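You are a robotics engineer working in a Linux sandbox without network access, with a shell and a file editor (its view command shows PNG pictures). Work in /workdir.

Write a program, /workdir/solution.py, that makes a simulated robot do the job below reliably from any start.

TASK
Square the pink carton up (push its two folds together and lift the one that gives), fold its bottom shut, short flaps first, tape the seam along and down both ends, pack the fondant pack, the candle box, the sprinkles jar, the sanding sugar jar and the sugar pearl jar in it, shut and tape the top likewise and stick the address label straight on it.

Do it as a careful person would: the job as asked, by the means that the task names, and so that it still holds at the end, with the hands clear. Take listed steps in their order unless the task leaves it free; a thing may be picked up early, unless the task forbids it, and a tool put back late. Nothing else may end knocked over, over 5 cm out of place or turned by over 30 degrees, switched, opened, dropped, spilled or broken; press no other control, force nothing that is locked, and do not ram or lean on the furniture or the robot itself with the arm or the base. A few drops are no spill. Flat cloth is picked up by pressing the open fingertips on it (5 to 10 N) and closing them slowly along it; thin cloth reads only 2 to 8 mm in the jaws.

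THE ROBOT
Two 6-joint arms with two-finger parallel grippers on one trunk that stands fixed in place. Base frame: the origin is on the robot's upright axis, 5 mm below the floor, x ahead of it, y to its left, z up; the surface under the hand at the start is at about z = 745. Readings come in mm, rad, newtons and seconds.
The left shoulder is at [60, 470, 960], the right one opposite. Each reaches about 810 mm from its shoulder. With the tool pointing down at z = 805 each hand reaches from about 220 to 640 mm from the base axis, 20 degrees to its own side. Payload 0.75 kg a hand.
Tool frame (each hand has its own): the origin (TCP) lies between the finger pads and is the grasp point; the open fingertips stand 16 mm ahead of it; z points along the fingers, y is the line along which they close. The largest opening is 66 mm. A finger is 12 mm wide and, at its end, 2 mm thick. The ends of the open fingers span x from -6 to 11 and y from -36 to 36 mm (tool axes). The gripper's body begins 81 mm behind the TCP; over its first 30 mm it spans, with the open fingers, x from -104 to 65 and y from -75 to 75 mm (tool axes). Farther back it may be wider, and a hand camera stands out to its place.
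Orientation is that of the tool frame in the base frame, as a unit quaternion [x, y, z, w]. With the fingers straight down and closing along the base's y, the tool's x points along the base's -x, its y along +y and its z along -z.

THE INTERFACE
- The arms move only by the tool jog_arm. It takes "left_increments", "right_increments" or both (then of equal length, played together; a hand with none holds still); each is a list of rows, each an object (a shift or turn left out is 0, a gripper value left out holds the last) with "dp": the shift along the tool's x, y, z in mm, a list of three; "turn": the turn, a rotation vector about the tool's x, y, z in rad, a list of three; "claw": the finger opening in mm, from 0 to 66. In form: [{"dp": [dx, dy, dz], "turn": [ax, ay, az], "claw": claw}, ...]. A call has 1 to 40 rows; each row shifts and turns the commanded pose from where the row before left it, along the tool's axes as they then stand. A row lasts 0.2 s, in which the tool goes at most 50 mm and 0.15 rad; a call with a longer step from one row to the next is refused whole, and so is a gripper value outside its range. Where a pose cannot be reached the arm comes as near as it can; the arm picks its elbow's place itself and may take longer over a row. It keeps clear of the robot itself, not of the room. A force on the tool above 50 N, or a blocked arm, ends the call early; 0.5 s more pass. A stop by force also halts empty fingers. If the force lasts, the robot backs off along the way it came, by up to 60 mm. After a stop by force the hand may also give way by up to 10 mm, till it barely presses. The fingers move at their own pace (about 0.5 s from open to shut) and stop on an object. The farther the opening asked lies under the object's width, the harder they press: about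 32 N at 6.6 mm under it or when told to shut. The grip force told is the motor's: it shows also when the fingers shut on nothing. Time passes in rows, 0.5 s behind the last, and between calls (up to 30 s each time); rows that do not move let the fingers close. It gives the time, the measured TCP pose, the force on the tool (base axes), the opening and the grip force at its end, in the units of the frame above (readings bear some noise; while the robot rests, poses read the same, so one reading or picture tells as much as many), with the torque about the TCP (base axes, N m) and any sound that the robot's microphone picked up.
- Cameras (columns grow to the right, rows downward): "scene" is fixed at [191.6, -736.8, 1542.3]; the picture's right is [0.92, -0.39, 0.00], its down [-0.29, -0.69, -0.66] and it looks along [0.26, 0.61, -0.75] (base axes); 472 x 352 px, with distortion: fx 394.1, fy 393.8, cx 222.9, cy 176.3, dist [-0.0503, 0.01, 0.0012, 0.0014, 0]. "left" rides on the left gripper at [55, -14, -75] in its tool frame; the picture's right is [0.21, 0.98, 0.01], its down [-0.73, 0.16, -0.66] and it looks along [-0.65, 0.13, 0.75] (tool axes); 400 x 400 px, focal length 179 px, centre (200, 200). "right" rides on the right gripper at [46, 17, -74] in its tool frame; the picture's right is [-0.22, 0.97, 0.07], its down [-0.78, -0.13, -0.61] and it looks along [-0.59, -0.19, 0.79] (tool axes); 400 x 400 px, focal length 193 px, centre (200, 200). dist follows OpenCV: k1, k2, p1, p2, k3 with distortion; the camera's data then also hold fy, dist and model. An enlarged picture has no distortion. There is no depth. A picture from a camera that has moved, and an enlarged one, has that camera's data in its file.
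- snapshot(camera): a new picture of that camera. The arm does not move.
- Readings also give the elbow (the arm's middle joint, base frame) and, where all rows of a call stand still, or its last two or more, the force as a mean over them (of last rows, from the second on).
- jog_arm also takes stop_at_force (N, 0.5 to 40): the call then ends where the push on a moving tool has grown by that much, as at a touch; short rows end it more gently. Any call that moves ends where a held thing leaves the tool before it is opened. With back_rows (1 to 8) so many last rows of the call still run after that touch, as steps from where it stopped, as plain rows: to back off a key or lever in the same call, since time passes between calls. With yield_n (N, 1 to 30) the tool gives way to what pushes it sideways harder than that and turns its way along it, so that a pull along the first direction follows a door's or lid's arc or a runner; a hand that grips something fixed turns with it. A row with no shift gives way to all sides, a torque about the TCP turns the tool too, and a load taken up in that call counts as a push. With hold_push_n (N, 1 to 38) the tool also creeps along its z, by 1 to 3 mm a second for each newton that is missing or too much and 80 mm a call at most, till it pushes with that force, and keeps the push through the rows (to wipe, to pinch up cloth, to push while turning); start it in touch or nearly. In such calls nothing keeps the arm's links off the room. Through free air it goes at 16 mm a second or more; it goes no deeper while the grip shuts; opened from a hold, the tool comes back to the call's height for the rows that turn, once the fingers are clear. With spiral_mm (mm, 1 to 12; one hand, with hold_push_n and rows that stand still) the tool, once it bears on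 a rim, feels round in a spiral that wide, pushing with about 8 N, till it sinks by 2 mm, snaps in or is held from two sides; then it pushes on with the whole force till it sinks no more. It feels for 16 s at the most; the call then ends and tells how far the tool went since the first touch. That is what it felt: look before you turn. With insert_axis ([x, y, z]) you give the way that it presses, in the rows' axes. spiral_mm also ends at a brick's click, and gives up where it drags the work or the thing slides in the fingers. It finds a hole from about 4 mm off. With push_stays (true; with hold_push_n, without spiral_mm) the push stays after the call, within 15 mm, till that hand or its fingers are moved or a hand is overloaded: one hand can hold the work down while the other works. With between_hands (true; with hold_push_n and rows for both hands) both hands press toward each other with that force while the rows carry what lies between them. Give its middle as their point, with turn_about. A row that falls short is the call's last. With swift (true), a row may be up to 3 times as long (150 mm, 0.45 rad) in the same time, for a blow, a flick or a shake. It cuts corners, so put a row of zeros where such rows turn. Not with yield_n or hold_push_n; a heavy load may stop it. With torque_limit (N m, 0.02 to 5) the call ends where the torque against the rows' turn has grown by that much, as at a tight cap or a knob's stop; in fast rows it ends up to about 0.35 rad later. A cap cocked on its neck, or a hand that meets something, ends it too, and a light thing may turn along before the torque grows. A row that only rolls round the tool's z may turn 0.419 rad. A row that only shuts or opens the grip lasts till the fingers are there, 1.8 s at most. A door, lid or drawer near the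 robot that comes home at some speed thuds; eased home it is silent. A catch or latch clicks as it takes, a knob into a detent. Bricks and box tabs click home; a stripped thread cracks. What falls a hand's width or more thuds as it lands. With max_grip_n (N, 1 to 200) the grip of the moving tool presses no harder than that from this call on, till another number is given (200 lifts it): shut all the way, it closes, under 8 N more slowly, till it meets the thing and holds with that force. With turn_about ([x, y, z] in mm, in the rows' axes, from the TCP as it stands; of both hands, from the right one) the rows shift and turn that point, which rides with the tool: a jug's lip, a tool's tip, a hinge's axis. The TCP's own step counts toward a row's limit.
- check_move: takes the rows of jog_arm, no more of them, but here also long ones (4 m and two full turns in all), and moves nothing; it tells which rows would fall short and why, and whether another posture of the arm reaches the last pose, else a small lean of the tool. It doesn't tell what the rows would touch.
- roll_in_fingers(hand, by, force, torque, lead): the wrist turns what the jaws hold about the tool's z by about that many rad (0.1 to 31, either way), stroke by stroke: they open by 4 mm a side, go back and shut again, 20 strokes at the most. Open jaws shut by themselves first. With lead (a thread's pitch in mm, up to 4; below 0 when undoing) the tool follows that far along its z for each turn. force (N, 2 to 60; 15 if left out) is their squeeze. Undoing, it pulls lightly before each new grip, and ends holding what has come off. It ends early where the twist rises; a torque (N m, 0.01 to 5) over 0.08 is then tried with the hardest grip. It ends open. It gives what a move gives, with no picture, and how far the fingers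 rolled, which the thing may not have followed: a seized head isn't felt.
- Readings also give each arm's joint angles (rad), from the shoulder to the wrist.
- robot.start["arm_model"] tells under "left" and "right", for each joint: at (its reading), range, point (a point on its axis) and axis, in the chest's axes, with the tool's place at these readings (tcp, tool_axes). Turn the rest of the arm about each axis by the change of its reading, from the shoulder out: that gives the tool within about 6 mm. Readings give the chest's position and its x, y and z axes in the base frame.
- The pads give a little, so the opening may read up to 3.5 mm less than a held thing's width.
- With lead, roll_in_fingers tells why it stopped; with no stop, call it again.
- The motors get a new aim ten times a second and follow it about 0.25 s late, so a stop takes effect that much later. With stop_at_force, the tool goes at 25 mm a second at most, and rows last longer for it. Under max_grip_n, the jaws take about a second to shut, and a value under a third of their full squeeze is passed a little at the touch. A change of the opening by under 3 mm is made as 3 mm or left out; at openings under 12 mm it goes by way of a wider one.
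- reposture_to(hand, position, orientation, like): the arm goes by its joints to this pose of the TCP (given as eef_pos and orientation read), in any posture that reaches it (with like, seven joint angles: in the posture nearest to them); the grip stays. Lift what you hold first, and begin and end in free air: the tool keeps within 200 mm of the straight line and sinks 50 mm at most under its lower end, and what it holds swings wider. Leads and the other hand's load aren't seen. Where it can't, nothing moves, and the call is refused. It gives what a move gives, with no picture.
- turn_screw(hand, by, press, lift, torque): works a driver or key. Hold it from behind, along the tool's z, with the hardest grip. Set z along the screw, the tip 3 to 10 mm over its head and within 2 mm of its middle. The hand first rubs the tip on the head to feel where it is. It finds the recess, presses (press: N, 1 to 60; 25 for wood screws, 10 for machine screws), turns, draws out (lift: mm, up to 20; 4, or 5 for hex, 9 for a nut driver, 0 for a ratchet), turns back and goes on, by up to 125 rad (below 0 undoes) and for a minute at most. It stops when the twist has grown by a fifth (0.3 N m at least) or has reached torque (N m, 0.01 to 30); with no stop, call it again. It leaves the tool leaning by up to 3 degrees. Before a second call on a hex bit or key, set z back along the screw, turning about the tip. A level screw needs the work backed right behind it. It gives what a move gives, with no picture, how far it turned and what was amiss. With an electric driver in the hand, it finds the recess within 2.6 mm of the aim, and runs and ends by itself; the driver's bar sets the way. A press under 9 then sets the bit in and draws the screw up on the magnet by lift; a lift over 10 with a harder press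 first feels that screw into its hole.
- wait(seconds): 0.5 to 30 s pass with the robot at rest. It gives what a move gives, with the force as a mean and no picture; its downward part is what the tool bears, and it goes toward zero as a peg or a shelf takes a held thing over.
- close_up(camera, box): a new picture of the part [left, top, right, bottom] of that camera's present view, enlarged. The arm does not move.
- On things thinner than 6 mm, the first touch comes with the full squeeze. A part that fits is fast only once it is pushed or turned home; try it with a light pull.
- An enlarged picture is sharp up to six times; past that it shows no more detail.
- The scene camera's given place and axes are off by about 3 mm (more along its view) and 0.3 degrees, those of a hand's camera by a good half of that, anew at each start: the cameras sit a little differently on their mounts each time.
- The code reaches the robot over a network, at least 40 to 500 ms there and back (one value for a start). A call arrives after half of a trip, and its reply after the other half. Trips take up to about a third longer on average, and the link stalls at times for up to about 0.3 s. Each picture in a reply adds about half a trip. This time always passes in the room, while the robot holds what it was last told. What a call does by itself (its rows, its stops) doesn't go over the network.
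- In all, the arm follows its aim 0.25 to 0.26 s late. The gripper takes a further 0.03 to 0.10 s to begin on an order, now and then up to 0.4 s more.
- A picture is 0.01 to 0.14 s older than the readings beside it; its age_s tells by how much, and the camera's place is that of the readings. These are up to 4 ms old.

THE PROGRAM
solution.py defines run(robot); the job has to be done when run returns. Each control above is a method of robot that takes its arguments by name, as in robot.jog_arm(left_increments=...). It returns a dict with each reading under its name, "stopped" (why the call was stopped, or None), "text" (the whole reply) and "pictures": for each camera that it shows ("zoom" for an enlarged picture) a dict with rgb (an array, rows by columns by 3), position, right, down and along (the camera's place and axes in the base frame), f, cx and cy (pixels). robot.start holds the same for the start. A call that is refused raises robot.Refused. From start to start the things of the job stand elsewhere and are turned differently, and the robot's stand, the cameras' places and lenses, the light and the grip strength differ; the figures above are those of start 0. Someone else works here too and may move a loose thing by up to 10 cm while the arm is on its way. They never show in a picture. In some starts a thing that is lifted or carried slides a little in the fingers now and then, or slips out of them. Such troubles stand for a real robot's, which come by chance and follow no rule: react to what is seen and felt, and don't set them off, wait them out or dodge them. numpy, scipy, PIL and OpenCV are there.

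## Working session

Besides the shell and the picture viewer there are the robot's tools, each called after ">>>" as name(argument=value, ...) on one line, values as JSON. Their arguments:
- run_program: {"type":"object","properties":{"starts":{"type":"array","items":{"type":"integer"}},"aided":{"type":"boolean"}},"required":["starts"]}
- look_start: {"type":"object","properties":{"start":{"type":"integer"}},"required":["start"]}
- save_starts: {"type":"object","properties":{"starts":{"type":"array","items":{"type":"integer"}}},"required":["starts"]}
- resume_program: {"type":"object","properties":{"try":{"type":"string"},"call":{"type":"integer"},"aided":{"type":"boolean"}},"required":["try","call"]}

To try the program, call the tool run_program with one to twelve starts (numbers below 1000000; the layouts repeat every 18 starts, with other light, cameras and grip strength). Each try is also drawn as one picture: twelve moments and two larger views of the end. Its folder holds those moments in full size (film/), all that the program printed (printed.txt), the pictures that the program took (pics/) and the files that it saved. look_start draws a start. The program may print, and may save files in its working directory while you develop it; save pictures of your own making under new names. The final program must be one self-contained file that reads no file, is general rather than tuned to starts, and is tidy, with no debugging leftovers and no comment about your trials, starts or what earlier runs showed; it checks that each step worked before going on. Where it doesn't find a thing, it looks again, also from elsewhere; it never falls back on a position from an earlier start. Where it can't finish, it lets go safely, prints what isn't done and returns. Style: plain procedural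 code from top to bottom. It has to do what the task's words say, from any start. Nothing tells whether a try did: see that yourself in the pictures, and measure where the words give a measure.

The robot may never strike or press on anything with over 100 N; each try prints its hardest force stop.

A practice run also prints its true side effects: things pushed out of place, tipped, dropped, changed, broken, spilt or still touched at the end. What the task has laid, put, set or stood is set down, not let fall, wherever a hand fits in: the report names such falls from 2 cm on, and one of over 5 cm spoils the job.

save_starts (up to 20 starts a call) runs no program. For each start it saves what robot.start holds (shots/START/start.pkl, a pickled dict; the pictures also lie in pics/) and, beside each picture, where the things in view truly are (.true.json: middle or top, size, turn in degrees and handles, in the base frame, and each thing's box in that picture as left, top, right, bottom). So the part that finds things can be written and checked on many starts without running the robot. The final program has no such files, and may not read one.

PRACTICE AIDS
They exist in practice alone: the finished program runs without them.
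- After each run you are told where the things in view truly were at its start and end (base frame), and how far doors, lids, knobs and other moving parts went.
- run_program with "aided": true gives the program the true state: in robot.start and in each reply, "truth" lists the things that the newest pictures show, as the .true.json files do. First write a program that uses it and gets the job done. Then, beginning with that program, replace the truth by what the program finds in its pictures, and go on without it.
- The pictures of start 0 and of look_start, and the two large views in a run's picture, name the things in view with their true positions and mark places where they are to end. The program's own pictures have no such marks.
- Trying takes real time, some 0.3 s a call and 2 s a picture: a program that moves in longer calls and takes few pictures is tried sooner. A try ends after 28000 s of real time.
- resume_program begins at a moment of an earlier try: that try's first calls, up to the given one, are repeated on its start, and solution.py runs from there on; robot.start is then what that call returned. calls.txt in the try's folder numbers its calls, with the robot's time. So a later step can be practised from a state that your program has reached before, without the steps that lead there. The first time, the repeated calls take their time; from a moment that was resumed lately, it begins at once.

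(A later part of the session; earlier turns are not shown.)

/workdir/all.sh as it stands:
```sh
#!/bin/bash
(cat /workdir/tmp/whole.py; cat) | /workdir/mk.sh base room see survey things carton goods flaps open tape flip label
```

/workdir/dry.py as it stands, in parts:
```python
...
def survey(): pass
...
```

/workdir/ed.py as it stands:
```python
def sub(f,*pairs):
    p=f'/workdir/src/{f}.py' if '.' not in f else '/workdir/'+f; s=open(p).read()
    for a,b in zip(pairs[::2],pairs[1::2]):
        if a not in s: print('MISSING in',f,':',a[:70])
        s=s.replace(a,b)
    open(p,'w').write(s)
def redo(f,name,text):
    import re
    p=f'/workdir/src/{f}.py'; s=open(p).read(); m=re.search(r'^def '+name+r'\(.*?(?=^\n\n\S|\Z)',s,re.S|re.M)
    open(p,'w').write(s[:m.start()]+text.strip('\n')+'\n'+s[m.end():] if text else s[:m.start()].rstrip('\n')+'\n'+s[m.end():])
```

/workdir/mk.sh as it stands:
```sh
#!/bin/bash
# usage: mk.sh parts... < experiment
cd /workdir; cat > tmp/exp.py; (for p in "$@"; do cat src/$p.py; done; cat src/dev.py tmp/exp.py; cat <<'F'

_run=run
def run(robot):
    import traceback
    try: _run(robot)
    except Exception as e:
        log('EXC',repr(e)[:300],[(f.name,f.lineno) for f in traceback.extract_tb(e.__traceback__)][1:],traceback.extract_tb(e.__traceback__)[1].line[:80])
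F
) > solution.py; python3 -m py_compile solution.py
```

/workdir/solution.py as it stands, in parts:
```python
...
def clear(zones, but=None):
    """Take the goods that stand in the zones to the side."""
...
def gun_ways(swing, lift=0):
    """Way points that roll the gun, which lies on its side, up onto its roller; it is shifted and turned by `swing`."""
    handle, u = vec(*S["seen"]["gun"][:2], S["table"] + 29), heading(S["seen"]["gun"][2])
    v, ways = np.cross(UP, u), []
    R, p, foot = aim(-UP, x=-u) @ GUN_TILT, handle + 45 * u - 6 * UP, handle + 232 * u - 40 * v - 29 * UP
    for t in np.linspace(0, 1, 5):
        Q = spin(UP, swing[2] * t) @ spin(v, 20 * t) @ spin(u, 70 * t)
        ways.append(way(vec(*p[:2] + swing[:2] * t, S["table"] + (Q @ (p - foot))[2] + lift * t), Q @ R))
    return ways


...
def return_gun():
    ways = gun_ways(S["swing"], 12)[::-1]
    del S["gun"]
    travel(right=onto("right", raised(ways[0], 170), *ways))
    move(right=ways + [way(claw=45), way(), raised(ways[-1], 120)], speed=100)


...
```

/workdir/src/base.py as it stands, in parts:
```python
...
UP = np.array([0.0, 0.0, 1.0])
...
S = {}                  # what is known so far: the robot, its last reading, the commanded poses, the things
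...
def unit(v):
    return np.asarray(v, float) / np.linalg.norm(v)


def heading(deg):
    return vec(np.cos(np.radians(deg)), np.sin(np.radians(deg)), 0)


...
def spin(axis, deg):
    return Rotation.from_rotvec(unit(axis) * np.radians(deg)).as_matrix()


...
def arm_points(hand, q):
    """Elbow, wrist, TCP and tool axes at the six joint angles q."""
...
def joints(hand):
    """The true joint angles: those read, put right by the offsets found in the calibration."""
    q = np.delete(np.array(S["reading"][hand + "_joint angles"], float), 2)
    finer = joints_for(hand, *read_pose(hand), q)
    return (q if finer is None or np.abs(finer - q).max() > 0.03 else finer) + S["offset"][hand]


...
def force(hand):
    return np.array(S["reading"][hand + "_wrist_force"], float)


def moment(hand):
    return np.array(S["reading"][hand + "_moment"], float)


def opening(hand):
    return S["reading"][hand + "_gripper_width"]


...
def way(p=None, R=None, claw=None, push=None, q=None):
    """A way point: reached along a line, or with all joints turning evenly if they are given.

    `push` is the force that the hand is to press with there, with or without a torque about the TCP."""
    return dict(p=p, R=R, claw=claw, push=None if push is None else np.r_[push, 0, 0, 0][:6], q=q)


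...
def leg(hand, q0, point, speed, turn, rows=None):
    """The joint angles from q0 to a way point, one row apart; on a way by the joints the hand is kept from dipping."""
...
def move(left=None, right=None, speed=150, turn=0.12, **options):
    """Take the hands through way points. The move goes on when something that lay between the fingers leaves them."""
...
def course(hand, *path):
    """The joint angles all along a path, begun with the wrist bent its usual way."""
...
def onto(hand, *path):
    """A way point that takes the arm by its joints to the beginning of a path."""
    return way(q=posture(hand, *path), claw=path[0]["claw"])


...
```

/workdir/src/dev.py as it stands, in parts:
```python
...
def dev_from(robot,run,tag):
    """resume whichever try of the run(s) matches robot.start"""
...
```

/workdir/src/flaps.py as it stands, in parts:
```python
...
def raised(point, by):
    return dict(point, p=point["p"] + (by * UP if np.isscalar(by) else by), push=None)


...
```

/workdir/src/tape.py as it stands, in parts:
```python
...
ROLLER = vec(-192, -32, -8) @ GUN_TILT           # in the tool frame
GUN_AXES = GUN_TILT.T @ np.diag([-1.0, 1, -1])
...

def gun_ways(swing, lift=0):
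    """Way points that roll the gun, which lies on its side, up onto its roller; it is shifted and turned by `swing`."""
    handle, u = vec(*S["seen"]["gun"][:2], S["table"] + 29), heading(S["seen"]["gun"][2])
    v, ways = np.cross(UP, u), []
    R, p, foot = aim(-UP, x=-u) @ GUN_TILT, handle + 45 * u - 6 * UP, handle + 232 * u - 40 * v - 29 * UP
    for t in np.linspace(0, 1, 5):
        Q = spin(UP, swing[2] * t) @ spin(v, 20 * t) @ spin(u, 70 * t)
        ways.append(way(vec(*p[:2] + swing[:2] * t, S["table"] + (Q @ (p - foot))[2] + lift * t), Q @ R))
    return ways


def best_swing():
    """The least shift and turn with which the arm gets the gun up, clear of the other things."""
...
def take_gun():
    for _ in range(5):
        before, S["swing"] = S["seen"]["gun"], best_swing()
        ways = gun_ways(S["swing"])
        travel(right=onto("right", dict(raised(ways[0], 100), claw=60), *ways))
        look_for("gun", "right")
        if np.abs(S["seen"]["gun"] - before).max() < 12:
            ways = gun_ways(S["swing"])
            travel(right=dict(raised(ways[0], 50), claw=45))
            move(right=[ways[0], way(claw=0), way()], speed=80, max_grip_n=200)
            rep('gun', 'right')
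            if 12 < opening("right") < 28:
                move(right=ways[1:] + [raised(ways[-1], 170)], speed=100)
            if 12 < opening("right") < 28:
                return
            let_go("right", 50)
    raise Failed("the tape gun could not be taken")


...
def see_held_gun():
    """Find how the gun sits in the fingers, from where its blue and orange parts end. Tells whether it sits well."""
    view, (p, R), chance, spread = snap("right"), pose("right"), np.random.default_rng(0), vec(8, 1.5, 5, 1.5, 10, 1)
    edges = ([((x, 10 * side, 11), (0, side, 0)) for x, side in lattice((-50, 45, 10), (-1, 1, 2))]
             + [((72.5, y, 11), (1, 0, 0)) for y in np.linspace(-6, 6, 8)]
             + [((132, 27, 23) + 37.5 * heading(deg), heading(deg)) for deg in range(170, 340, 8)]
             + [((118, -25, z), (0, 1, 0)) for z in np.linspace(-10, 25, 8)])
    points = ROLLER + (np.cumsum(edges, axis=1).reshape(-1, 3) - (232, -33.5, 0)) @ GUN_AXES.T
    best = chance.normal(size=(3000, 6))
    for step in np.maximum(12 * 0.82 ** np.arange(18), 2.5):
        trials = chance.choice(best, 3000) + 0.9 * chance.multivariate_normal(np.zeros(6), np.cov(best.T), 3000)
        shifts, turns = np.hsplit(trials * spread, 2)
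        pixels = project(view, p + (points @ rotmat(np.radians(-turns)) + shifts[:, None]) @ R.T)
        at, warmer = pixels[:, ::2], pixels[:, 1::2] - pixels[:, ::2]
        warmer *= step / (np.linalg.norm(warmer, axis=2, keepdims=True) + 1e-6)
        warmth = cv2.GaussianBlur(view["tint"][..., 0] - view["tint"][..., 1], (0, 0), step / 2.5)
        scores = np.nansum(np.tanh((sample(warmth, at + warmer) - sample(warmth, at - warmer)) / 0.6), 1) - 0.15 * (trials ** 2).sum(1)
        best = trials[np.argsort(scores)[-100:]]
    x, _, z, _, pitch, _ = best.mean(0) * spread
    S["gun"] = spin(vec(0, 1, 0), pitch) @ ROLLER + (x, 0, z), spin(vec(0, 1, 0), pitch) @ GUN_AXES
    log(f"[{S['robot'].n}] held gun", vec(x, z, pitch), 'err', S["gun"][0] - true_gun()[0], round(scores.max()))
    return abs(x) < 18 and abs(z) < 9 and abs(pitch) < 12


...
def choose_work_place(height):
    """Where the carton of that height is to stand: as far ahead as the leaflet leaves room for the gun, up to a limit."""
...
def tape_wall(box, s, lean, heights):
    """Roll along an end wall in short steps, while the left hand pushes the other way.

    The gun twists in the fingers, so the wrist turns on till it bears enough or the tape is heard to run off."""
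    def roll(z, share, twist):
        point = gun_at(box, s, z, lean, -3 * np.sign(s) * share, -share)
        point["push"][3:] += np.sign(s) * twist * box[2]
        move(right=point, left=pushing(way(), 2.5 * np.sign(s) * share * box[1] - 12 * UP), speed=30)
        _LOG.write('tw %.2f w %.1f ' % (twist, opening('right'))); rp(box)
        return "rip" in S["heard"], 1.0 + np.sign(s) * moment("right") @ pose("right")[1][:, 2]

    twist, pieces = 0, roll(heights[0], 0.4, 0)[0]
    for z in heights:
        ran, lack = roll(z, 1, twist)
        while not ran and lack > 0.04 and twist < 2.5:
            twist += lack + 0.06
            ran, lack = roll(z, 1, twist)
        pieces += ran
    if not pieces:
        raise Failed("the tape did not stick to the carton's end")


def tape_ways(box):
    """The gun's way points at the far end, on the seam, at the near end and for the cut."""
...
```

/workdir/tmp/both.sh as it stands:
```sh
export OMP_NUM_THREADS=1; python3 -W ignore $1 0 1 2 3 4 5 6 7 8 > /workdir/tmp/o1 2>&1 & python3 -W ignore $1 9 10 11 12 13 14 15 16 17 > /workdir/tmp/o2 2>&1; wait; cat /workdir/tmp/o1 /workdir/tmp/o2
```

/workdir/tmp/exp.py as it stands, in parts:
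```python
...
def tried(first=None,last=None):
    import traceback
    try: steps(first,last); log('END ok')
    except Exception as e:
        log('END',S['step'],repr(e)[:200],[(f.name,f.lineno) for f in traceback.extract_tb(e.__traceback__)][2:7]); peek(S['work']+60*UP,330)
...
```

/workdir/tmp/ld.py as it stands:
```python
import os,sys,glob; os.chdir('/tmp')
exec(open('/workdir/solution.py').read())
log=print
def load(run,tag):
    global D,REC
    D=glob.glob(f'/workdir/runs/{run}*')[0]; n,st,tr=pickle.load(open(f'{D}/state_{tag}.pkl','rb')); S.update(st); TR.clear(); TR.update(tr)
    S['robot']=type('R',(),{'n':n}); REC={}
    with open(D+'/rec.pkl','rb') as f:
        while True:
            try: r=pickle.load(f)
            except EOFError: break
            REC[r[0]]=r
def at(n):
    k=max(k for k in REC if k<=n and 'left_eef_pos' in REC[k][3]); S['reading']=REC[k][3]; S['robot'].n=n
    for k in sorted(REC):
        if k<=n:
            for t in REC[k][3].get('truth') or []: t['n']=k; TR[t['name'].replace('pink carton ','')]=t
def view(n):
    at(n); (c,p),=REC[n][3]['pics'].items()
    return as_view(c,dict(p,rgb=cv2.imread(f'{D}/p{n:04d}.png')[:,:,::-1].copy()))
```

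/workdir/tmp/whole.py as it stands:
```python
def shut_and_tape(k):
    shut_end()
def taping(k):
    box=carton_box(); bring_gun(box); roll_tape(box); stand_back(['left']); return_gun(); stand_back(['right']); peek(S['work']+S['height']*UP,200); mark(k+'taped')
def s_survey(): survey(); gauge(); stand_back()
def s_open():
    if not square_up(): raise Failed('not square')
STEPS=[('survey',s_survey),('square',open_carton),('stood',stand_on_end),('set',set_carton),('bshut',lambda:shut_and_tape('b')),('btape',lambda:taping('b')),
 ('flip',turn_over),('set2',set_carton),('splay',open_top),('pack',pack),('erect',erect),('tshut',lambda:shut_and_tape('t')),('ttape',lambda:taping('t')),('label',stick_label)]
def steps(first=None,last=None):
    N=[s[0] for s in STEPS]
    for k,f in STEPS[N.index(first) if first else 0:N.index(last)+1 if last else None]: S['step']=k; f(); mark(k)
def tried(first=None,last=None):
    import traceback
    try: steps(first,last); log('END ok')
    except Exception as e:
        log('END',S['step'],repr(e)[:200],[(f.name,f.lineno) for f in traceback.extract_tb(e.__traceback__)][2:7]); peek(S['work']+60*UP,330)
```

>>> resume_program(try="118_start11", call=181, aided=true)

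```text
start 11: the program ran to its end; ended at 376 s after 46 calls; force stops 0; side effects: order carton back bottom is still touched; order carton front bottom is still touched; order gun is still touched; picture: runs/122_start11/film.png
truly, at the start (base frame, mm): pink carton middle [394.0, -224.0, 737.0], turned -74.0 degrees; fondant pack middle [418.0, 166.0, 751.0], turned -23.0 degrees; pink carton inside top [351.0, -236.0, 813.0], turned -74.0 degrees; candle box middle [319.0, -23.0, 747.0], turned -115.0 degrees; sprinkles jar middle [515.0, -62.0, 767.0], turned 27.0 degrees; sanding sugar jar middle [628.0, -68.0, 767.0], turned 148.0 degrees; sugar pearl jar middle [419.0, -7.0, 767.0], turned 147.0 degrees; address label middle [549.0, 87.0, 810.0], turned -110.0 degrees; pink carton back wall middle [435.0, -368.0, 746.0], turned to 178.0 degrees (shut 90.0, open 0.0); pink carton back bottom flap middle [350.0, -393.0, 746.0], turned to 0.0 degrees (shut 90.0, open 0.0); pink carton right wall middle [445.0, -402.0, 739.0], turned to 2.0 degrees (shut 90.0, open 0.0); pink carton right bottom flap middle [363.0, -425.0, 739.0], turned to -0.0 degrees (shut 90.0, open 0.0); pink carton back top flap middle [521.0, -344.0, 746.0], turned to 0.0 degrees (shut 90.0, open 0.0); pink carton front bottom flap middle [308.0, -249.0, 737.0], turned to 0.0 degrees (shut 90.0, open 0.0); pink carton left wall middle [384.0, -190.0, 743.0], turned to 2.0 degrees (shut 90.0, open 0.0); label feeder middle [574.0, 78.0, 772.0], turned -110.0 degrees
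truly, at the end (base frame, mm): pink carton middle [414.0, -239.0, 861.0], turned -10.0 degrees; fondant pack middle [418.0, 166.0, 751.0], turned -23.0 degrees; pink carton inside top [427.0, -163.0, 906.0], turned -10.0 degrees; candle box middle [545.0, 224.0, 747.0], turned -89.0 degrees; sprinkles jar middle [326.0, 196.0, 767.0], turned 73.0 degrees; sanding sugar jar middle [628.0, -68.0, 767.0], turned 148.0 degrees; sugar pearl jar middle [423.0, 248.0, 767.0], turned 177.0 degrees; address label middle [549.0, 87.0, 810.0], turned -110.0 degrees; pink carton left wall middle [320.0, -144.0, 861.0], turned to 87.5 degrees (shut 90.0, open 0.0); pink carton left bottom flap middle [358.0, -152.0, 908.0], turned to 90.0 degrees (shut 90.0, open 0.0); blue tape gun middle [618.0, -194.0, 1024.0], turned 168.0 degrees; pink carton back bottom flap middle [441.0, -127.0, 912.0], turned to 90.3 degrees (shut 90.0, open 0.0); pink carton front bottom flap middle [420.0, -201.0, 912.0], turned to 90.3 degrees (shut 90.0, open 0.0); pink carton left top flap middle [321.0, -144.0, 776.0], turned to 0.0 degrees (shut 90.0, open 0.0); pink carton right bottom flap middle [503.0, -176.0, 908.0], turned to 90.2 degrees (shut 90.0, open 0.0); pink carton front top flap middle [413.0, -240.0, 773.0], turned to -1.7 degrees (shut 90.0, open 0.0)
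truly, parts that move: pink carton back wall turns from 90 (shut) to 0 (open) degrees: 178 at the start, 45 to 178 on the way, 92.5 at the end; pink carton back bottom flap turns from 90 (shut) to 0 (open) degrees: 0 at the start, -0.4 to 90.3 on the way, 90.3 at the end; pink carton right wall turns from 90 (shut) to 0 (open) degrees: 2 at the start, 2 to 135 on the way, 87.5 at the end; pink carton right bottom flap turns from 90 (shut) to 0 (open) degrees: -0 at the start, -0 to 155.5 on the way, 90.2 at the end; pink carton back top flap turns from 90 (shut) to 0 (open) degrees: 0 at the start, -0.1 to 6.9 on the way, 4.7 at the end; pink carton front bottom flap turns from 90 (shut) to 0 (open) degrees: 0 at the start, -1.4 to 90.3 on the way, 90.3 at the end; pink carton left wall turns from 90 (shut) to 0 (open) degrees: 2 at the start, 2 to 135 on the way, 87.5 at the end; pink carton left bottom flap turns from 90 (shut) to 0 (open) degrees: 0 at the start, 0 to 105.1 on the way, 90 at the end
```

```bash
cd /workdir && cat tp.sh; grep -E "held gun|END|EXC" runs/122*/log.txt; ./tp.sh 122 | cut -c1-150
```

```text
#!/bin/bash
# tape logs
for d in /workdir/runs/$1*; do echo "== ${d##*/}"; grep -E "roller|heard|MARK (pre|cut)|END" $d/log.txt | sed 's/heard: //; s/rip/r/g; s/MARK \([a-z]*\) call \([0-9]*\).*/\1=\2/; s/\[ */[/g; s/\.\([] ]\)/\1/g; s/  */ /g; s/ in hand \[[^]]*\]//; s/moved/mv/; s/roller/R/; s/ \[[^]]*\] lean/ lean/' | awk '/^ \[/{h=h $0; next} {print $0 h; h=""}'; done
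[189] held gun [-2.6 -0.5 20.4] err [1.2 3.3 0.3] 24
[199] held gun [-2.8  0.2 19.9] err [-0.1  5.1 -0.2] 24
END btape Failed("the tape did not stick to the carton's end") [('<lambda>', 1932), ('taping', 1928), ('roll_tape', 1674), ('tape_wall', 1643)]
== 122_start11
Mz 0.00 mv [0 -1] R [140.8 -6.9 -32.2] lean -7.7 skew 1.4 cant 0.4
pre=202
Mz -0.29 mv [-0 -1] R [126.8 -2.9 -41.6] lean -6.4 skew -1.8 cant 0.4
Mz -0.51 mv [-0 -1] R [127.4 4.9 -44 ] lean -5.0 skew -4.2 cant 0.5
Mz -0.62 mv [-0 -1] R [127.6 2.2 -44.3] lean -4.7 skew -0.3 cant 0.2
Mz -0.69 mv [-0 -1] R [127.7 2.2 -45.3] lean -4.6 skew -0.3 cant 0.2
Mz -0.70 mv [-0 -1] R [127.9 -0.6 -45.3] lean -4.7 skew 2.8 cant -0.1
Mz -0.76 mv [-0 -1] R [127.4 -0.1 -46.2] lean -4.8 skew 2.5 cant -0.1
Mz -0.80 mv [-0 -1] R [127.4 0.4 -47.2] lean -4.8 skew 2.1 cant -0.2
Mz -0.83 mv [-0 -1] R [127.4 0.4 -48.2] lean -4.8 skew 2.1 cant -0.2
Mz -0.88 mv [-0 -1] R [127.6 0.4 -49.2] lean -4.7 skew 2.1 cant -0.2
Mz -0.83 mv [-0 -1] R [127.7 4.5 -43.8] lean -5.2 skew -2.1 cant 0.1
Mz -0.75 mv [-0 -1] R [127.9 5 -34.9] lean -5.1 skew -2.5 cant 0.1
Mz -0.74 mv [-0 -1] R [127.5 2.8 -21.8] lean -5.2 skew 0.9 cant -0.1
END btape Failed("the tape did not stick to the carton's end") [('<lambda>', 1932), ('taping', 1928), ('roll_tape', 1674), ('tape_wall', 1643)]
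```

```bash
cd /workdir && grep -E "^tw" runs/122*/log.txt | cut -c1-40 | tr '\n' ';'; echo; grep -E "^  \[" runs/122*/log.txt | cut -c1-200; cat > tmp/q.py <<'E'
exec(open('/workdir/tmp/ld.py').read())
load(sys.argv[1],sys.argv[2]); np.set_printoptions(precision=2)
for n in range(int(sys.argv[3]),int(sys.argv[4])):
    r=REC[n]
    if 'right_eef_pos' in r[3]: at(n); print(n,joints('right'),'lead',(r[4]['aim']['right']+r[4]['lead']['right']-joints('right')),force('right'),moment('right'),opening('right'))
E
python3 tmp/q.py 122 pre 200 226
```

```text
tw 0.00 w 21.9 [204]  TRUE bbf=90 fbf=90;tw 0.00 w 22.4 [206]  TRUE bbf=90 fbf=90;tw 0.55 w 23.5 [208]  TRUE bbf=90 fbf=90;tw 0.98 w 24.0 [210]  TRUE bbf=90 fbf=90;tw 1.35 w 24.7 [212]  TRUE bbf=90 fbf=90;tw 1.71 w 25.2 [214]  TRUE bbf=90 fbf=90;tw 2.01 w 25.8 [216]  TRUE bbf=90 fbf=90;tw 2.27 w 26.4 [218]  TRUE bbf=90 fbf=90;tw 2.51 w 27.0 [220]  TRUE bbf=90 fbf=90;tw 2.51 w 27.4 [222]  TRUE bbf=90 fbf=90;tw 2.51 w 27.4 [224]  TRUE bbf=90 fbf=90;tw 2.51 w 27.4 [226]  TRUE bbf=90 fbf=90;
200 [0.1  0.71 1.14 1.66 1.3  1.4 ] lead [-0.17 -0.07  0.21  0.3   0.28 -0.17] [-17.5  -2.1  -4. ] [ 0.2  -0.06  0.09] 21.8
201 [0.14 0.74 1.07 1.65 1.24 1.44] lead [-0.05 -0.05  0.04  0.02  0.06 -0.03] [-19.5  -3.8  -5.4] [ 0.16 -0.03  0.06] 21.8
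203 [0.15 0.69 1.2  1.68 1.24 1.37] lead [-0.01  0.04 -0.16 -0.01  0.01  0.07] [21.4  1.6 -5.6] [-0.1  -0.28  0.2 ] 21.9
205 [0.16 0.68 1.21 1.68 1.24 1.39] lead [ 0.   -0.05 -0.01  0.02  0.01 -0.01] [19.7  1.5 -6.7] [-0.13 -0.5  -0.14] 22.4
207 [0.16 0.68 1.2  1.68 1.25 1.45] lead [ 0.02 -0.05 -0.01  0.02  0.01 -0.03] [ 8.1  0.  -6.2] [-0.35 -0.57 -0.17] 23.5
209 [0.16 0.69 1.2  1.68 1.25 1.49] lead [ 0.02 -0.04 -0.    0.02  0.01 -0.03] [12.9 -0.3 -6.1] [-0.24 -0.66  0.21] 24.0
211 [0.16 0.69 1.2  1.68 1.25 1.53] lead [ 0.02 -0.04 -0.    0.02  0.01 -0.02] [17.3  0.1 -5.2] [-0.19 -0.68  0.22] 24.7
213 [0.16 0.68 1.21 1.68 1.24 1.56] lead [ 0.02 -0.04 -0.    0.02  0.01 -0.01] [14.1  0.2 -4.4] [-0.27 -0.72  0.19] 25.2
215 [0.16 0.68 1.21 1.69 1.24 1.58] lead [ 0.02 -0.04 -0.01  0.02  0.01 -0.  ] [17.1  0.7 -5.1] [-0.24 -0.77  0.19] 25.8
217 [0.16 0.68 1.21 1.69 1.24 1.61] lead [ 0.02 -0.04 -0.01  0.02  0.01  0.  ] [15.3  0.5 -4.9] [-0.32 -0.78  0.23] 26.4
219 [0.16 0.68 1.21 1.69 1.24 1.64] lead [ 0.02 -0.04 -0.01  0.02  0.01  0.  ] [ 1.9 -0.6 -3.6] [-0.35 -0.83 -0.21] 27.0
221 [0.16 0.68 1.19 1.68 1.24 1.68] lead [ 0.02 -0.04  0.02  0.03  0.01 -0.01] [  5.1   0.2 -10.8] [ 0.02 -0.85  0.  ] 27.4
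223 [0.16 0.68 1.17 1.67 1.24 1.71] lead [ 0.02 -0.04 -0.01  0.02  0.01 -0.  ] [  4.5  -0.4 -11.6] [ 0.01 -0.76  0.  ] 27.4
225 [0.16 0.67 1.15 1.66 1.24 1.75] lead [ 0.02 -0.04  0.    0.03  0.01 -0.01] [  3.2  -0.8 -10.6] [ 0.11 -0.77  0.12] 27.4
```

```bash
cd /workdir && cat > tmp/q2.py <<'E'
import pickle,glob,numpy as np
from scipy.spatial.transform import Rotation
for d in sorted(glob.glob('/workdir/runs/1[012][0-9]_*')):
    out=[];g=0
    try: f=open(d+'/rec.pkl','rb')
    except: continue
    first=True; last=-99
    while True:
        try: r=pickle.load(f)
        except EOFError: break
        x=r[3]
        if 'right_eef_pos' in x and 20<x['right_gripper_width']<30:
            g=max(g,x['right_grip_force'])
            if 'rip' in (x.get('heard') or ''):
                if r[0]-last>60: out.append('[%d Mz %.2f w %.1f]'%(r[0],Rotation.from_quat(x['right_orientation']).as_matrix()[:,2]@x['right_moment'],x['right_gripper_width']))
                last=r[0]
    if g>20: print(d[14:],g,*out)
E
python3 tmp/q2.py; ./tp.sh 117 | cut -c1-150 | head -14; grep -E "^tw" runs/117*/log.txt | cut -c1-15 | tr '\n' ';'
```

```text
100_start6 26.7 [193 Mz -0.52 w 22.1]
101_start6 26.6
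102_start6 26.2
103_start6 26.2
104_start6 26.4 [188 Mz -0.92 w 21.8]
105_start6 26.4 [149 Mz -0.91 w 22.8]
106_start6 26.7 [153 Mz -0.89 w 22.8]
107_start6 26.4 [158 Mz -0.81 w 22.0]
108_start6 26.4 [153 Mz -0.83 w 21.8]
109_start6 26.4 [153 Mz -0.84 w 21.8]
110_start6 26.5 [153 Mz -0.85 w 21.8]
112_start6 26.6 [502 Mz -0.82 w 21.8]
113_start6 26.5 [502 Mz -0.83 w 22.0]
114_start6 26.7 [505 Mz -0.78 w 21.8]
116_start0 32.7 [199 Mz -0.88 w 21.8] [589 Mz -0.80 w 21.8]
116_start1 28.6 [191 Mz -0.79 w 21.8]
116_start3 33.6 [206 Mz -0.98 w 21.7]
116_start4 33.8 [194 Mz -0.78 w 21.7] [574 Mz -0.83 w 22.0]
116_start5 33.7 [202 Mz -0.89 w 21.7]
117_start4 33.6 [576 Mz -0.86 w 22.0]
118_start11 21.6
118_start12 33.6 [170 Mz -0.99 w 22.3]
118_start3 33.3
119_start3 32.9
120_start11 21.3
121_start12 33.2
122_start11 21.4
== 117_start4
Mz -0.01 mv [1 -0] R [141.8 -4.5 -31.5] lean -8.3 skew 2.7 cant -0.1
pre=571
Mz -0.33 mv [1 -0] R [128.2 -4.8 -39.2] lean -6.7 skew 1.3 cant 0.2
Mz -0.76 mv [0 -0] R [126.5 -3.5 -38.7] lean -7.2 skew 0.2 cant 0.2
Mz -0.86 mv [0 -0] R [128.4 -4 -39.2] lean -6.7 skew 1.8 cant -0.4 [576] r
Mz -0.78 mv [0 -0] R [127.3 -1 -33.7] lean -7.2 skew -0.0 cant -0.3
Mz -0.90 mv [0 -0] R [128 -0.3 -34.6] lean -7.3 skew 0.9 cant -1.0 [580] r
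Mz -0.69 mv [0 -0] R [126.8 -0.1 -27.6] lean -7.3 skew 2.9 cant -1.4
Mz -0.95 mv [0 -0] R [127.8 3.5 -28.5] lean -7.3 skew 0.7 cant -1.7
Mz -0.96 mv [0 -0] R [127.8 3.5 -28.5] lean -7.3 skew 0.7 cant -1.7
Mz -0.90 mv [0 -0] R [127.9 4.4 -21.5] lean -7.3 skew -0.0 cant -1.7
Mz -1.02 mv [0 -0] R [126.3 3.6 -21.4] lean -7.5 skew 2.0 cant -2.1
Mz -0.94 mv [0 -0] R [127.8 2.9 -17.5] lean -7.4 skew 2.7 cant -2.0
tw 0.00 w 21.7 ;tw 0.00 w 21.7 ;tw 0.30 w 22.0 ;tw 0.30 w 22.4 ;tw 0.58 w 22.8 ;tw 0.58 w 22.8 ;tw 0.95 w 23.1 ;tw 1.06 w 23.1 ;tw 1.06 w 23.4 ;tw 1.22 w 23.4 ;tw 1.22 w 23.4 ;tw 1.35 w 23.8 ;tw 0.00 w 22.0 ;tw 0.00 w 22.8 ;tw 0.24 w 22.8 ;tw 0.35 w 23.1 ;tw 0.47 w 23.1 ;tw 0.47 w 23.4 ;tw 0.47 w 23.4 ;tw 0.60 w 23.4 ;tw 0.60 w 23.8 ;tw 0.60 w 23.8 ;
```

```bash
cd /workdir && cat > tmp/e.py <<'E'
from ed import *
sub('tape','''twist < 2.5:
            twist += lack + 0.06''','''twist < 5.5:
            twist += (1 + twist / 2) * (lack + 0.06)''','''                move(right=ways[1:] + [raised(ways[-1], 170)], speed=100)
''','''                move(right=ways[1:] + [raised(ways[-1], 170)], speed=100) if not S.get('dbg2') else [(see_held_gun(), move(right=w, speed=100)) for w in ways[1:] + [raised(ways[-1], 170), way()]]
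''')
E
python3 tmp/e.py; ./all.sh <<'E'
def run(robot):
    dev_from(robot,'118_start','bshut'); S['first']=2; S['dbg2']=1; tried('btape','btape')
E
```

```text
(no output)
```

>>> resume_program(try="118_start11", call=181, aided=true)

```text
start 11: the program ran to its end; ended at 385 s after 46 calls; force stops 0; side effects: order carton back bottom is still touched; order carton front bottom is still touched; picture: runs/123_start11/film.png
truly, at the start (base frame, mm): pink carton middle [394.0, -224.0, 737.0], turned -74.0 degrees; fondant pack middle [418.0, 166.0, 751.0], turned -23.0 degrees; pink carton inside top [351.0, -236.0, 813.0], turned -74.0 degrees; candle box middle [319.0, -23.0, 747.0], turned -115.0 degrees; sprinkles jar middle [515.0, -62.0, 767.0], turned 27.0 degrees; sanding sugar jar middle [628.0, -68.0, 767.0], turned 148.0 degrees; sugar pearl jar middle [419.0, -7.0, 767.0], turned 147.0 degrees; address label middle [549.0, 87.0, 810.0], turned -110.0 degrees; pink carton back wall middle [435.0, -368.0, 746.0], turned to 178.0 degrees (shut 90.0, open 0.0); pink carton back bottom flap middle [350.0, -393.0, 746.0], turned to 0.0 degrees (shut 90.0, open 0.0); pink carton right wall middle [445.0, -402.0, 739.0], turned to 2.0 degrees (shut 90.0, open 0.0); pink carton right bottom flap middle [363.0, -425.0, 739.0], turned to -0.0 degrees (shut 90.0, open 0.0); pink carton back top flap middle [521.0, -344.0, 746.0], turned to 0.0 degrees (shut 90.0, open 0.0); pink carton front bottom flap middle [308.0, -249.0, 737.0], turned to 0.0 degrees (shut 90.0, open 0.0); pink carton left wall middle [384.0, -190.0, 743.0], turned to 2.0 degrees (shut 90.0, open 0.0); label feeder middle [574.0, 78.0, 772.0], turned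 -110.0 degrees
truly, at the end (base frame, mm): pink carton middle [414.0, -239.0, 861.0], turned -10.0 degrees; fondant pack middle [418.0, 166.0, 751.0], turned -23.0 degrees; pink carton inside top [427.0, -163.0, 906.0], turned -10.0 degrees; candle box middle [545.0, 224.0, 747.0], turned -89.0 degrees; sprinkles jar middle [326.0, 196.0, 767.0], turned 73.0 degrees; sugar pearl jar middle [423.0, 248.0, 767.0], turned 177.0 degrees; address label middle [549.0, 87.0, 810.0], turned -110.0 degrees; pink carton left wall middle [321.0, -144.0, 861.0], turned to 87.5 degrees (shut 90.0, open 0.0); pink carton left bottom flap middle [358.0, -152.0, 908.0], turned to 90.0 degrees (shut 90.0, open 0.0); pink carton back bottom flap middle [441.0, -126.0, 912.0], turned to 90.3 degrees (shut 90.0, open 0.0); pink carton front bottom flap middle [421.0, -201.0, 912.0], turned to 90.3 degrees (shut 90.0, open 0.0); pink carton left top flap middle [321.0, -144.0, 776.0], turned to 0.0 degrees (shut 90.0, open 0.0); pink carton back wall middle [447.0, -89.0, 861.0], turned to 92.5 degrees (shut 90.0, open 0.0); blue tape gun middle [495.0, -631.0, 764.0], turned -19.0 degrees; pink carton back top flap middle [447.0, -92.0, 773.0], turned to 4.3 degrees (shut 90.0, open 0.0); pink carton front top flap middle [414.0, -240.0, 773.0], turned to -1.9 degrees (shut 90.0, open 0.0)
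truly, parts that move: pink carton back wall turns from 90 (shut) to 0 (open) degrees: 178 at the start, 92.5 to 178 on the way, 92.5 at the end; pink carton back bottom flap turns from 90 (shut) to 0 (open) degrees: 0 at the start, 0 to 90.3 on the way, 90.3 at the end; pink carton right wall turns from 90 (shut) to 0 (open) degrees: 2 at the start, 2 to 2 on the way, 2 at the end; pink carton right bottom flap turns from 90 (shut) to 0 (open) degrees: -0 at the start, -0 to 90.2 on the way, 90.2 at the end; pink carton back top flap turns from 90 (shut) to 0 (open) degrees: 0 at the start, 0 to 4.7 on the way, 4.3 at the end; pink carton front bottom flap turns from 90 (shut) to 0 (open) degrees: 0 at the start, 0 to 90.3 on the way, 90.3 at the end; pink carton left wall turns from 90 (shut) to 0 (open) degrees: 2 at the start, 2 to 87.5 on the way, 87.5 at the end; pink carton left bottom flap turns from 90 (shut) to 0 (open) degrees: 90 at the start, 90 to 90 on the way, 90 at the end
```

```bash
cd /workdir && grep -E "held gun|END|EXC" runs/123*/log.txt; ./tp.sh 123 | cut -c1-150;  grep -E "^tw" runs/123*/log.txt | cut -c4-14 | tr '\n' ';'
```

```text
[187] held gun [-1.8  0.2  1.1] err [-3.4  8.1  1.1] 23
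[189] held gun [-1.6  0.4  1.2] err [-2.6  1.6  3.8] 22
[191] held gun [ 1.3 -0.2  0.4] err [1.2 0.8 0.6] 23
[193] held gun [0.5 0.3 0.7] err [-0.2  1.6  0.8] 23
[195] held gun [-1.3  0.9  1.2] err [-1.4 -1.5  2.3] 23
[197] held gun [-11.1   3.2  25.9] err [-7.4 10.8  3.2] 28
[200] held gun [-7.5  2.8 31.4] err [-3.3  1.5  3.4] 25
[211] held gun [-1.6  0.5  1.5] err [-3.4  5.8  3.1] 23
[213] held gun [-1.6  0.9  1.3] err [-2.5  1.   3.8] 23
[215] held gun [-1.3  1.1  1.4] err [-2.1  1.5  3.6] 22
[217] held gun [0.8 0.3 1.8] err [-0.3  1.1  3.8] 23
[219] held gun [0.6 0.4 3.1] err [-0.9 -0.8  5.6] 22
[221] held gun [-6.5  1.9 22.6] err [-4.3 11.4  0.5] 29
[224] held gun [-5.4  2.3 27.2] err [-1.1  3.3  1.8] 27
END btape Failed('the tape gun does not stay firm in the fingers') [('<lambda>', 1932), ('taping', 1928), ('bring_gun', 1663)]
== 123_start11
END btape Failed('the tape gun does not stay firm in the fingers') [('<lambda>', 1932), ('taping', 1928), ('bring_gun', 1663)]
```

```bash
cd /workdir && cat dry.py dryall.sh | cut -c1-260
```

```text
"""dry.py layouts : play all steps on an ideal robot with stubbed vision, watching clearances"""
import sys,os,pickle,shutil,traceback,warnings
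d=f'/tmp/dry{os.getpid()}'; os.makedirs(d); os.chdir(d)
exec(open('/workdir/solution.py').read())
V=os.environ.get('V')
log=(lambda *a:print('   ',*a) if a[0] in('slide','shift','label','swing') else 0) if V else (lambda *a:0)
rp=restate=tips=rep=peek=mark=tell=gauge=look_for=lambda *a,**k:0
class Fake:
    n=0
    def wait(s,**k): return S['reading']
def match_carton(shape,first,spread,cameras=0): return np.array(first,float),1
_slide=slide
_sb=stand_back
def stand_back(hands=HANDS):
    if sys._getframe(1).f_code.co_name=='set_carton': S['standing'][:3]=*sys._getframe(1).f_locals['goal'][:2],S["yaw"]
    _sb(hands)
def survey(): pass
def hand_blocks(p,R,w): return [block(p+R@c,R,s) for c,s in (((0,0,-96),(50,150,30)),((0,0,-150),(70,70,100)),((-85,0,-118),(52,42,44)),((52,0,-85),(26,60,30)),((0,0,-56),(40,w+42,50)),((0,0,-20),(24,w+32,24)),((0,0,3),(14,w+14,24)))]
def play(plan,options):
    st=[f.name for f in traceback.extract_stack()]; where=S['step']+':'+next(n for n in st[::-1] if n not in('play','move','travel','let_go','stand_back'))+('/back' if 'stand_back' in st else '')
    fr=sys._getframe(); name=None
    while fr:
        if fr.f_code.co_name in('pick','put'): name=fr.f_locals['name']
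        fr=fr.f_back
    r=S['reading']=dict(S['reading']); passed={h:[S['command'][h]]+[ordered(h,*s[:2]) for s,_ in rows] for h,rows in plan.items()}
    for i in range(len(next(iter(plan.values())))):
        r['time']+=.2
        for h,rows in plan.items():
            q=rows[i][0][0]-S['offset'][h]; p,R=arm_points(h,q)[2:]
            r[h+'_eef_pos']=p-S['base'][h]; r[h+'_orientation']=Rotation.from_matrix(R).as_quat(); r[h+'_joint angles']=np.insert(q,2,0); Q[h]=arm_points(h,rows[i][0][0])
            if rows[i][1] is not None: r[h+'_gripper_width']=rows[i][1] or (S['things'][name]['size'][1] if name else 20*('gun' in where))
            if abs(q[4])<.12: hit(where,h[0]+' q5',-1)
        P={h:hand_points(*Q[h][2:],opening(h)) for h in HANDS}
        for h in plan:
            pts=np.vstack([P[h],np.linspace(Q[h][0],Q[h][1],6)-35*UP])
            if h=='right' and opening(h)==20 and 'tape' in where: pts=np.vstack([pts,Q[h][2]+(ROLLER+GUN@GUN_AXES.T)@Q[h][3].T])
            for k,b in S['things'].items():
                if k==name or (k in('gun','handle','roller') and 'tape' in where) or (k=='label' and 'take_label' in where): continue
                hit(where,h[0]+' '+k,gaps(pts,[b]).min()-3)
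            hit(where,h[0]+' table',P[h][42:,2].min()-S['table']-3)
            hit(where,h[0]+' platform',gaps(P[h],[block((0,0,783),np.eye(3),(356,1200,100))]).min()-10)
            if 'standing' in S and ('stand_back' in st or 'travel' in st):
                x,y,w=S['standing'][:3]; hit(where,h[0]+' carton',gaps(pts,carton_blocks((vec(x,y,S['table']+S['height']),heading(w),heading(w+90)),{} if 'shut' in where else dict(zip(FLAPS,S['standing'][4:])))).min()+4)
        hit(where,'hands',gaps(P['left'],hand_blocks(*Q['right'][2:],opening('right'))).min()-5)
    r['time']+=1; S['heard']+='rip'
    return None,passed
GUN=np.array([vec(132,27,z)+54*heading(t) for t in range(0,360,20) for z in(-28,28)]+[vec(-60,0,0),vec(232,-33.5,0)])-(232,-33.5,0)
def hit(w,k,g):
    if g<0 and V and V in w+k: print(w,k,round(g),*[(Q[h][2]-S['work']).round() for h in HANDS])
    if g<0 and not(w=='pack:put' and 'carton' in k): H.setdefault(w,{})[k]=min(H.get(w,{}).get(k,0),round(g))
for st in map(int,sys.argv[1:]):
    S.clear(); S.update(pickle.load(open(f'/workdir/tmp/sv{st}.pkl','rb')),robot=Fake()); H={}; Q={h:arm_points(h,joints(h)) for h in HANDS}
    choose_work_place(175)
    try: steps(None,os.environ.get('L'))
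    except Exception as e: print(st,'EXC',repr(e)[:90],[(f.name,f.lineno) for f in traceback.extract_tb(e.__traceback__)][2:6])
    S['work'][0]<415 and print(st,'WORK',S['work'],S['yaw'])
    for w in H:
        for k,g in H[w].items(): print('HIT',w,k,'|',st,g)
shutil.rmtree(d)
sh /workdir/tmp/both.sh /workdir/dry.py | python3 -c "
import sys
H={}
for l in sys.stdin:
    if l.startswith('HIT'): k,v=l[4:].split('|'); H.setdefault(k,[]).append(v.split())
    else: print(l.rstrip()[:220])
for k,v in H.items(): print(k,' '.join(a+':'+b for a,b in v) if len(v)<7 else f'{len(v)}x worst {min(int(b) for a,b in v)}')
"
```

```bash
cd /workdir && cat > tmp/e.py <<'E'
from ed import *
sub('tape','''    for t in np.linspace(0, 1, 5):
        Q = spin(UP, swing[2] * t) @ spin(v, 20 * t) @ spin(u, 70 * t)''','''    for t, pitch, roll in RAISE:
        Q = spin(UP, swing[2] * t) @ spin(v, pitch) @ spin(u, roll)''','''def gun_ways(''','''RAISE = ((0, 0, 0), (0.25, 5, 17), (0.5, 10, 35), (0.75, 15, 52), (1, 20, 70), (1, 35, 85), (1, 55, 90))
def gun_ways(''','(132, 27, 23)','(132, 27, 22)')
sub('dry.py','def survey(): pass','def survey(): pass\ndef see_held_gun(): S["gun"]=ROLLER,GUN_AXES; return True')
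E
python3 tmp/e.py; ./all.sh <<'E'
def run(robot): pass
E
cat > tmp/g4.py <<'E'
exec(open('/workdir/tmp/ld.py').read())
log=lambda *a:0
for st in range(18):
    S.clear(); S.update(pickle.load(open(f'/workdir/tmp/sv{st}.pkl','rb'))); out=[]
    choose_work_place(175); R0=RAISE[:5]
    for tail in ((),((1,35,85),(1,55,90)),((1,30,85),(1,40,90))):
        RAISE=R0+tail
        try: sw=best_swing()
        except Failed: out.append('none'); continue
        ways=gun_ways(sw); q0=course('right',*ways,raised(ways[-1],170-ways[-1]['p'][2]+ways[4]['p'][2]))[-1]
        box=(S['work']+175*UP,heading(S['yaw']),heading(S['yaw']+90))
        qs=leg('right',q0,onto("right", raised(tape_ways(box)[0][0], 30 * UP - 130 * box[2])),200,.12)
        T=np.array([np.cross(unit(ROLLER*(1,0,1)),-arm_points('right',q)[3][2]) for q in qs])
        out.append(f"{sw.astype(int)} ty {T[:,1].min():.2f} {T[:,1].max():.2f}")
    print(st,*out,sep=' | ')
E
python3 tmp/g4.py
```

```text
0 | [  0 150 -60] ty 0.04 0.33 | [ 50 150 -60] ty 0.04 0.07 | [ 50 150 -75] ty 0.04 0.09
1 | [ 50   0 -15] ty 0.04 0.33 | [ 50 -50 -15] ty 0.04 0.05 | [ 50 -50 -15] ty 0.04 0.08
2 | [ 50   0 -15] ty 0.04 0.33 | [100 -50 -30] ty 0.04 0.04 | [ 50 -50   0] ty 0.04 0.10
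3 | [  0 150 -75] ty 0.04 0.32 | [  0 150 -75] ty 0.04 0.09 | [  0 150 -75] ty 0.04 0.10
4 | [  0 150 -45] ty 0.04 0.33 | [100 100 -60] ty 0.04 0.07 | [ 50 100 -45] ty 0.04 0.08
5 | [ 50   0 -15] ty 0.04 0.32 | [100   0 -30] ty 0.04 0.08 | [100   0 -30] ty 0.04 0.09
6 | [-50 100 -30] ty 0.04 0.32 | [  0 150 -75] ty 0.04 0.04 | [-50 100 -30] ty 0.04 0.08
7 | [100 100 -45] ty 0.04 0.33 | [100   0 -30] ty 0.04 0.09 | [100  50 -45] ty 0.04 0.10
8 | [ 50   0 -15] ty 0.04 0.32 | [100   0 -30] ty 0.04 0.06 | [100   0 -30] ty 0.04 0.08
9 | [0 0 0] ty 0.04 0.32 | [100   0 -15] ty 0.04 0.07 | [100   0 -30] ty 0.04 0.08
10 | [-50 150 -75] ty 0.04 0.34 | [ 50 150 -90] ty 0.04 0.10 | [  0 150 -90] ty 0.04 0.13
11 | [ 50   0 -15] ty 0.04 0.32 | [100 -50 -30] ty 0.04 0.07 | [100   0 -30] ty 0.04 0.09
12 | [100  50 -30] ty 0.04 0.33 | [100   0 -45] ty 0.04 0.05 | [100   0 -45] ty 0.04 0.07
13 | [-50 100 -30] ty 0.04 0.32 | [  0 150 -60] ty 0.04 0.06 | [-50 100 -30] ty 0.04 0.10
14 | [100 150 -60] ty 0.04 0.33 | [100  50 -45] ty 0.04 0.07 | [100 100 -45] ty 0.04 0.08
15 | [ 50 150 -60] ty 0.04 0.33 | [100 100 -60] ty 0.04 0.07 | [100 150 -75] ty 0.04 0.09
16 | [ 50   0 -15] ty 0.04 0.33 | [ 50 -50 -15] ty 0.04 0.07 | [ 50 -50 -15] ty 0.04 0.08
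17 | [ 50   0 -15] ty 0.04 0.33 | [100 -50 -15] ty 0.04 0.08 | [100   0 -30] ty 0.04 0.09
```

```bash
cd /workdir && cat > tmp/e.py <<'E'
from ed import *
sub('tape','''RAISE = ((0, 0, 0), (0.25, 5, 17), (0.5, 10, 35), (0.75, 15, 52), (1, 20, 70), (1, 35, 85), (1, 55, 90))
''','','''    for t, pitch, roll in RAISE:
''','''    for roll, pitch in ((0, 0), (17, 5), (35, 10), (52, 15), (70, 20), (85, 30), (91, 40)):
        t = min(roll / 70, 1)
''','+ lift * t)','+ lift * t + max(pitch - 28, 0))','raised(ways[-1], 170)','raised(ways[-1], 115)','raised(ways[0], 170)','raised(ways[0], 115)',
''' if not S.get('dbg2') else [(see_held_gun(), move(right=w, speed=100)) for w in ways[1:] + [raised(ways[-1], 115), way()]]''','')
E
python3 tmp/e.py; ./all.sh <<'E'
def run(robot):
    dev_from(robot,'118_start','bshut'); S['first']=2; tried('btape','btape')
E
grep -n dbg2 solution.py
```

```text
(no output)
```

>>> resume_program(try="118_start11", call=181, aided=true)

```text
start 11: the program ran to its end; ended at 352 s after 37 calls; force stops 0; side effects: order carton back bottom is still touched; order carton front bottom is still touched; order gun is still touched; picture: runs/124_start11/film.png
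truly, at the start (base frame, mm): pink carton middle [394.0, -224.0, 737.0], turned -74.0 degrees; fondant pack middle [418.0, 166.0, 751.0], turned -23.0 degrees; pink carton inside top [351.0, -236.0, 813.0], turned -74.0 degrees; candle box middle [319.0, -23.0, 747.0], turned -115.0 degrees; sprinkles jar middle [515.0, -62.0, 767.0], turned 27.0 degrees; sanding sugar jar middle [628.0, -68.0, 767.0], turned 148.0 degrees; sugar pearl jar middle [419.0, -7.0, 767.0], turned 147.0 degrees; address label middle [549.0, 87.0, 810.0], turned -110.0 degrees; pink carton back wall middle [435.0, -368.0, 746.0], turned to 178.0 degrees (shut 90.0, open 0.0); pink carton back bottom flap middle [350.0, -393.0, 746.0], turned to 0.0 degrees (shut 90.0, open 0.0); pink carton right wall middle [445.0, -402.0, 739.0], turned to 2.0 degrees (shut 90.0, open 0.0); pink carton right bottom flap middle [363.0, -425.0, 739.0], turned to -0.0 degrees (shut 90.0, open 0.0); pink carton back top flap middle [521.0, -344.0, 746.0], turned to 0.0 degrees (shut 90.0, open 0.0); pink carton front bottom flap middle [308.0, -249.0, 737.0], turned to 0.0 degrees (shut 90.0, open 0.0); pink carton left wall middle [384.0, -190.0, 743.0], turned to 2.0 degrees (shut 90.0, open 0.0); label feeder middle [574.0, 78.0, 772.0], turned -110.0 degrees
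truly, at the end (base frame, mm): pink carton middle [414.0, -239.0, 861.0], turned -10.0 degrees; fondant pack middle [418.0, 166.0, 751.0], turned -23.0 degrees; pink carton inside top [427.0, -163.0, 906.0], turned -10.0 degrees; candle box middle [545.0, 224.0, 747.0], turned -89.0 degrees; sprinkles jar middle [326.0, 196.0, 767.0], turned 73.0 degrees; sugar pearl jar middle [423.0, 248.0, 767.0], turned 177.0 degrees; address label middle [549.0, 87.0, 810.0], turned -110.0 degrees; pink carton left wall middle [321.0, -144.0, 861.0], turned to 87.5 degrees (shut 90.0, open 0.0); pink carton left bottom flap middle [358.0, -152.0, 908.0], turned to 90.0 degrees (shut 90.0, open 0.0); blue tape gun middle [625.0, -192.0, 1014.0], turned 132.0 degrees; pink carton back bottom flap middle [441.0, -126.0, 912.0], turned to 90.3 degrees (shut 90.0, open 0.0); pink carton front bottom flap middle [421.0, -201.0, 912.0], turned to 90.3 degrees (shut 90.0, open 0.0); pink carton left top flap middle [321.0, -144.0, 776.0], turned to 0.0 degrees (shut 90.0, open 0.0); pink carton back wall middle [447.0, -89.0, 861.0], turned to 92.5 degrees (shut 90.0, open 0.0); pink carton back top flap middle [447.0, -92.0, 773.0], turned to 4.3 degrees (shut 90.0, open 0.0); pink carton right bottom flap middle [503.0, -175.0, 908.0], turned to 90.2 degrees (shut 90.0, open 0.0)
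truly, parts that move: pink carton back wall turns from 90 (shut) to 0 (open) degrees: 178 at the start, 92.5 to 178 on the way, 92.5 at the end; pink carton back bottom flap turns from 90 (shut) to 0 (open) degrees: 0 at the start, 0 to 90.3 on the way, 90.3 at the end; pink carton right wall turns from 90 (shut) to 0 (open) degrees: 2 at the start, 2 to 2 on the way, 2 at the end; pink carton right bottom flap turns from 90 (shut) to 0 (open) degrees: -0 at the start, -0 to 90.2 on the way, 90.2 at the end; pink carton back top flap turns from 90 (shut) to 0 (open) degrees: 0 at the start, 0 to 4.8 on the way, 4.3 at the end; pink carton front bottom flap turns from 90 (shut) to 0 (open) degrees: 0 at the start, 0 to 90.3 on the way, 90.3 at the end; pink carton left wall turns from 90 (shut) to 0 (open) degrees: 2 at the start, 2 to 87.5 on the way, 87.5 at the end; pink carton left bottom flap turns from 90 (shut) to 0 (open) degrees: 90 at the start, 90 to 90 on the way, 90 at the end
```

```bash
cd /workdir && grep -E "held gun|END|EXC" runs/124*/log.txt; ./tp.sh 124 | cut -c1-150;  grep -E "^tw" runs/124*/log.txt | cut -c4-14 | tr '\n' ';'
```

```text
[189] held gun [2.2 0.3 1.2] err [ 2.1  4.2 -1.6] 22
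END btape Failed("the tape did not stick to the carton's end") [('<lambda>', 1933), ('taping', 1929), ('roll_tape', 1675), ('tape_wall', 1644)]
== 124_start11
Mz -0.05 mv [0 -1] R [142.9 -3.4 -33.7] lean -7.2 skew 0.9 cant -0.4
pre=193
Mz -0.29 mv [0 -1] R [126.7 -4 -43.3] lean -6.7 skew 1.6 cant -0.5
Mz -0.58 mv [0 -1] R [128 4.4 -45.2] lean -4.7 skew 0.5 cant -0.3
Mz -0.60 mv [0 -1] R [128.4 5 -46.4] lean -4.4 skew 3.2 cant -1.3
Mz -0.63 mv [0 -1] R [126.9 7.3 -45.8] lean -5.0 skew 1.1 cant -1.4
Mz -0.67 mv [0 -1] R [127.3 10.2 -46.6] lean -5.2 skew 1.7 cant -2.5
Mz -0.88 mv [0 -1] R [127.8 17.6 -48 ] lean -5.4 skew -0.6 cant -4.0
Mz -0.96 mv [0 -1] R [126.9 20.1 -50.1] lean -6.0 skew -2.1 cant -4.7
Mz -1.12 mv [0 -1] R [127.9 21.9 -49.7] lean -6.1 skew -4.3 cant -4.8
Mz -0.97 mv [0 -1] R [128.5 20.6 -50.2] lean -6.7 skew -3.9 cant -4.6
Mz -0.82 mv [0 -1] R [126.7 21.8 -37.3] lean -7.4 skew -3.6 cant -5.0
Mz -1.37 mv [0 -1] R [128.2 23.5 -36.9] lean -7.6 skew -4.1 cant -5.4
Mz -1.27 mv [0 -1] R [127.5 25.4 -26.2] lean -8.0 skew -4.9 cant -5.6
END btape Failed("the tape did not stick to the carton's end") [('<lambda>', 1933), ('taping', 1929), ('roll_tape', 1675), ('tape_wall', 1644)]
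0.00 w 21.9;0.00 w 22.4;0.48 w 23.1;1.05 w 24.0;1.71 w 25.0;2.42 w 26.4;2.83 w 27.0;3.07 w 27.4;3.07 w 27.9;3.07 w 27.9;3.69 w 28.7;3.69 w 29.1;
```

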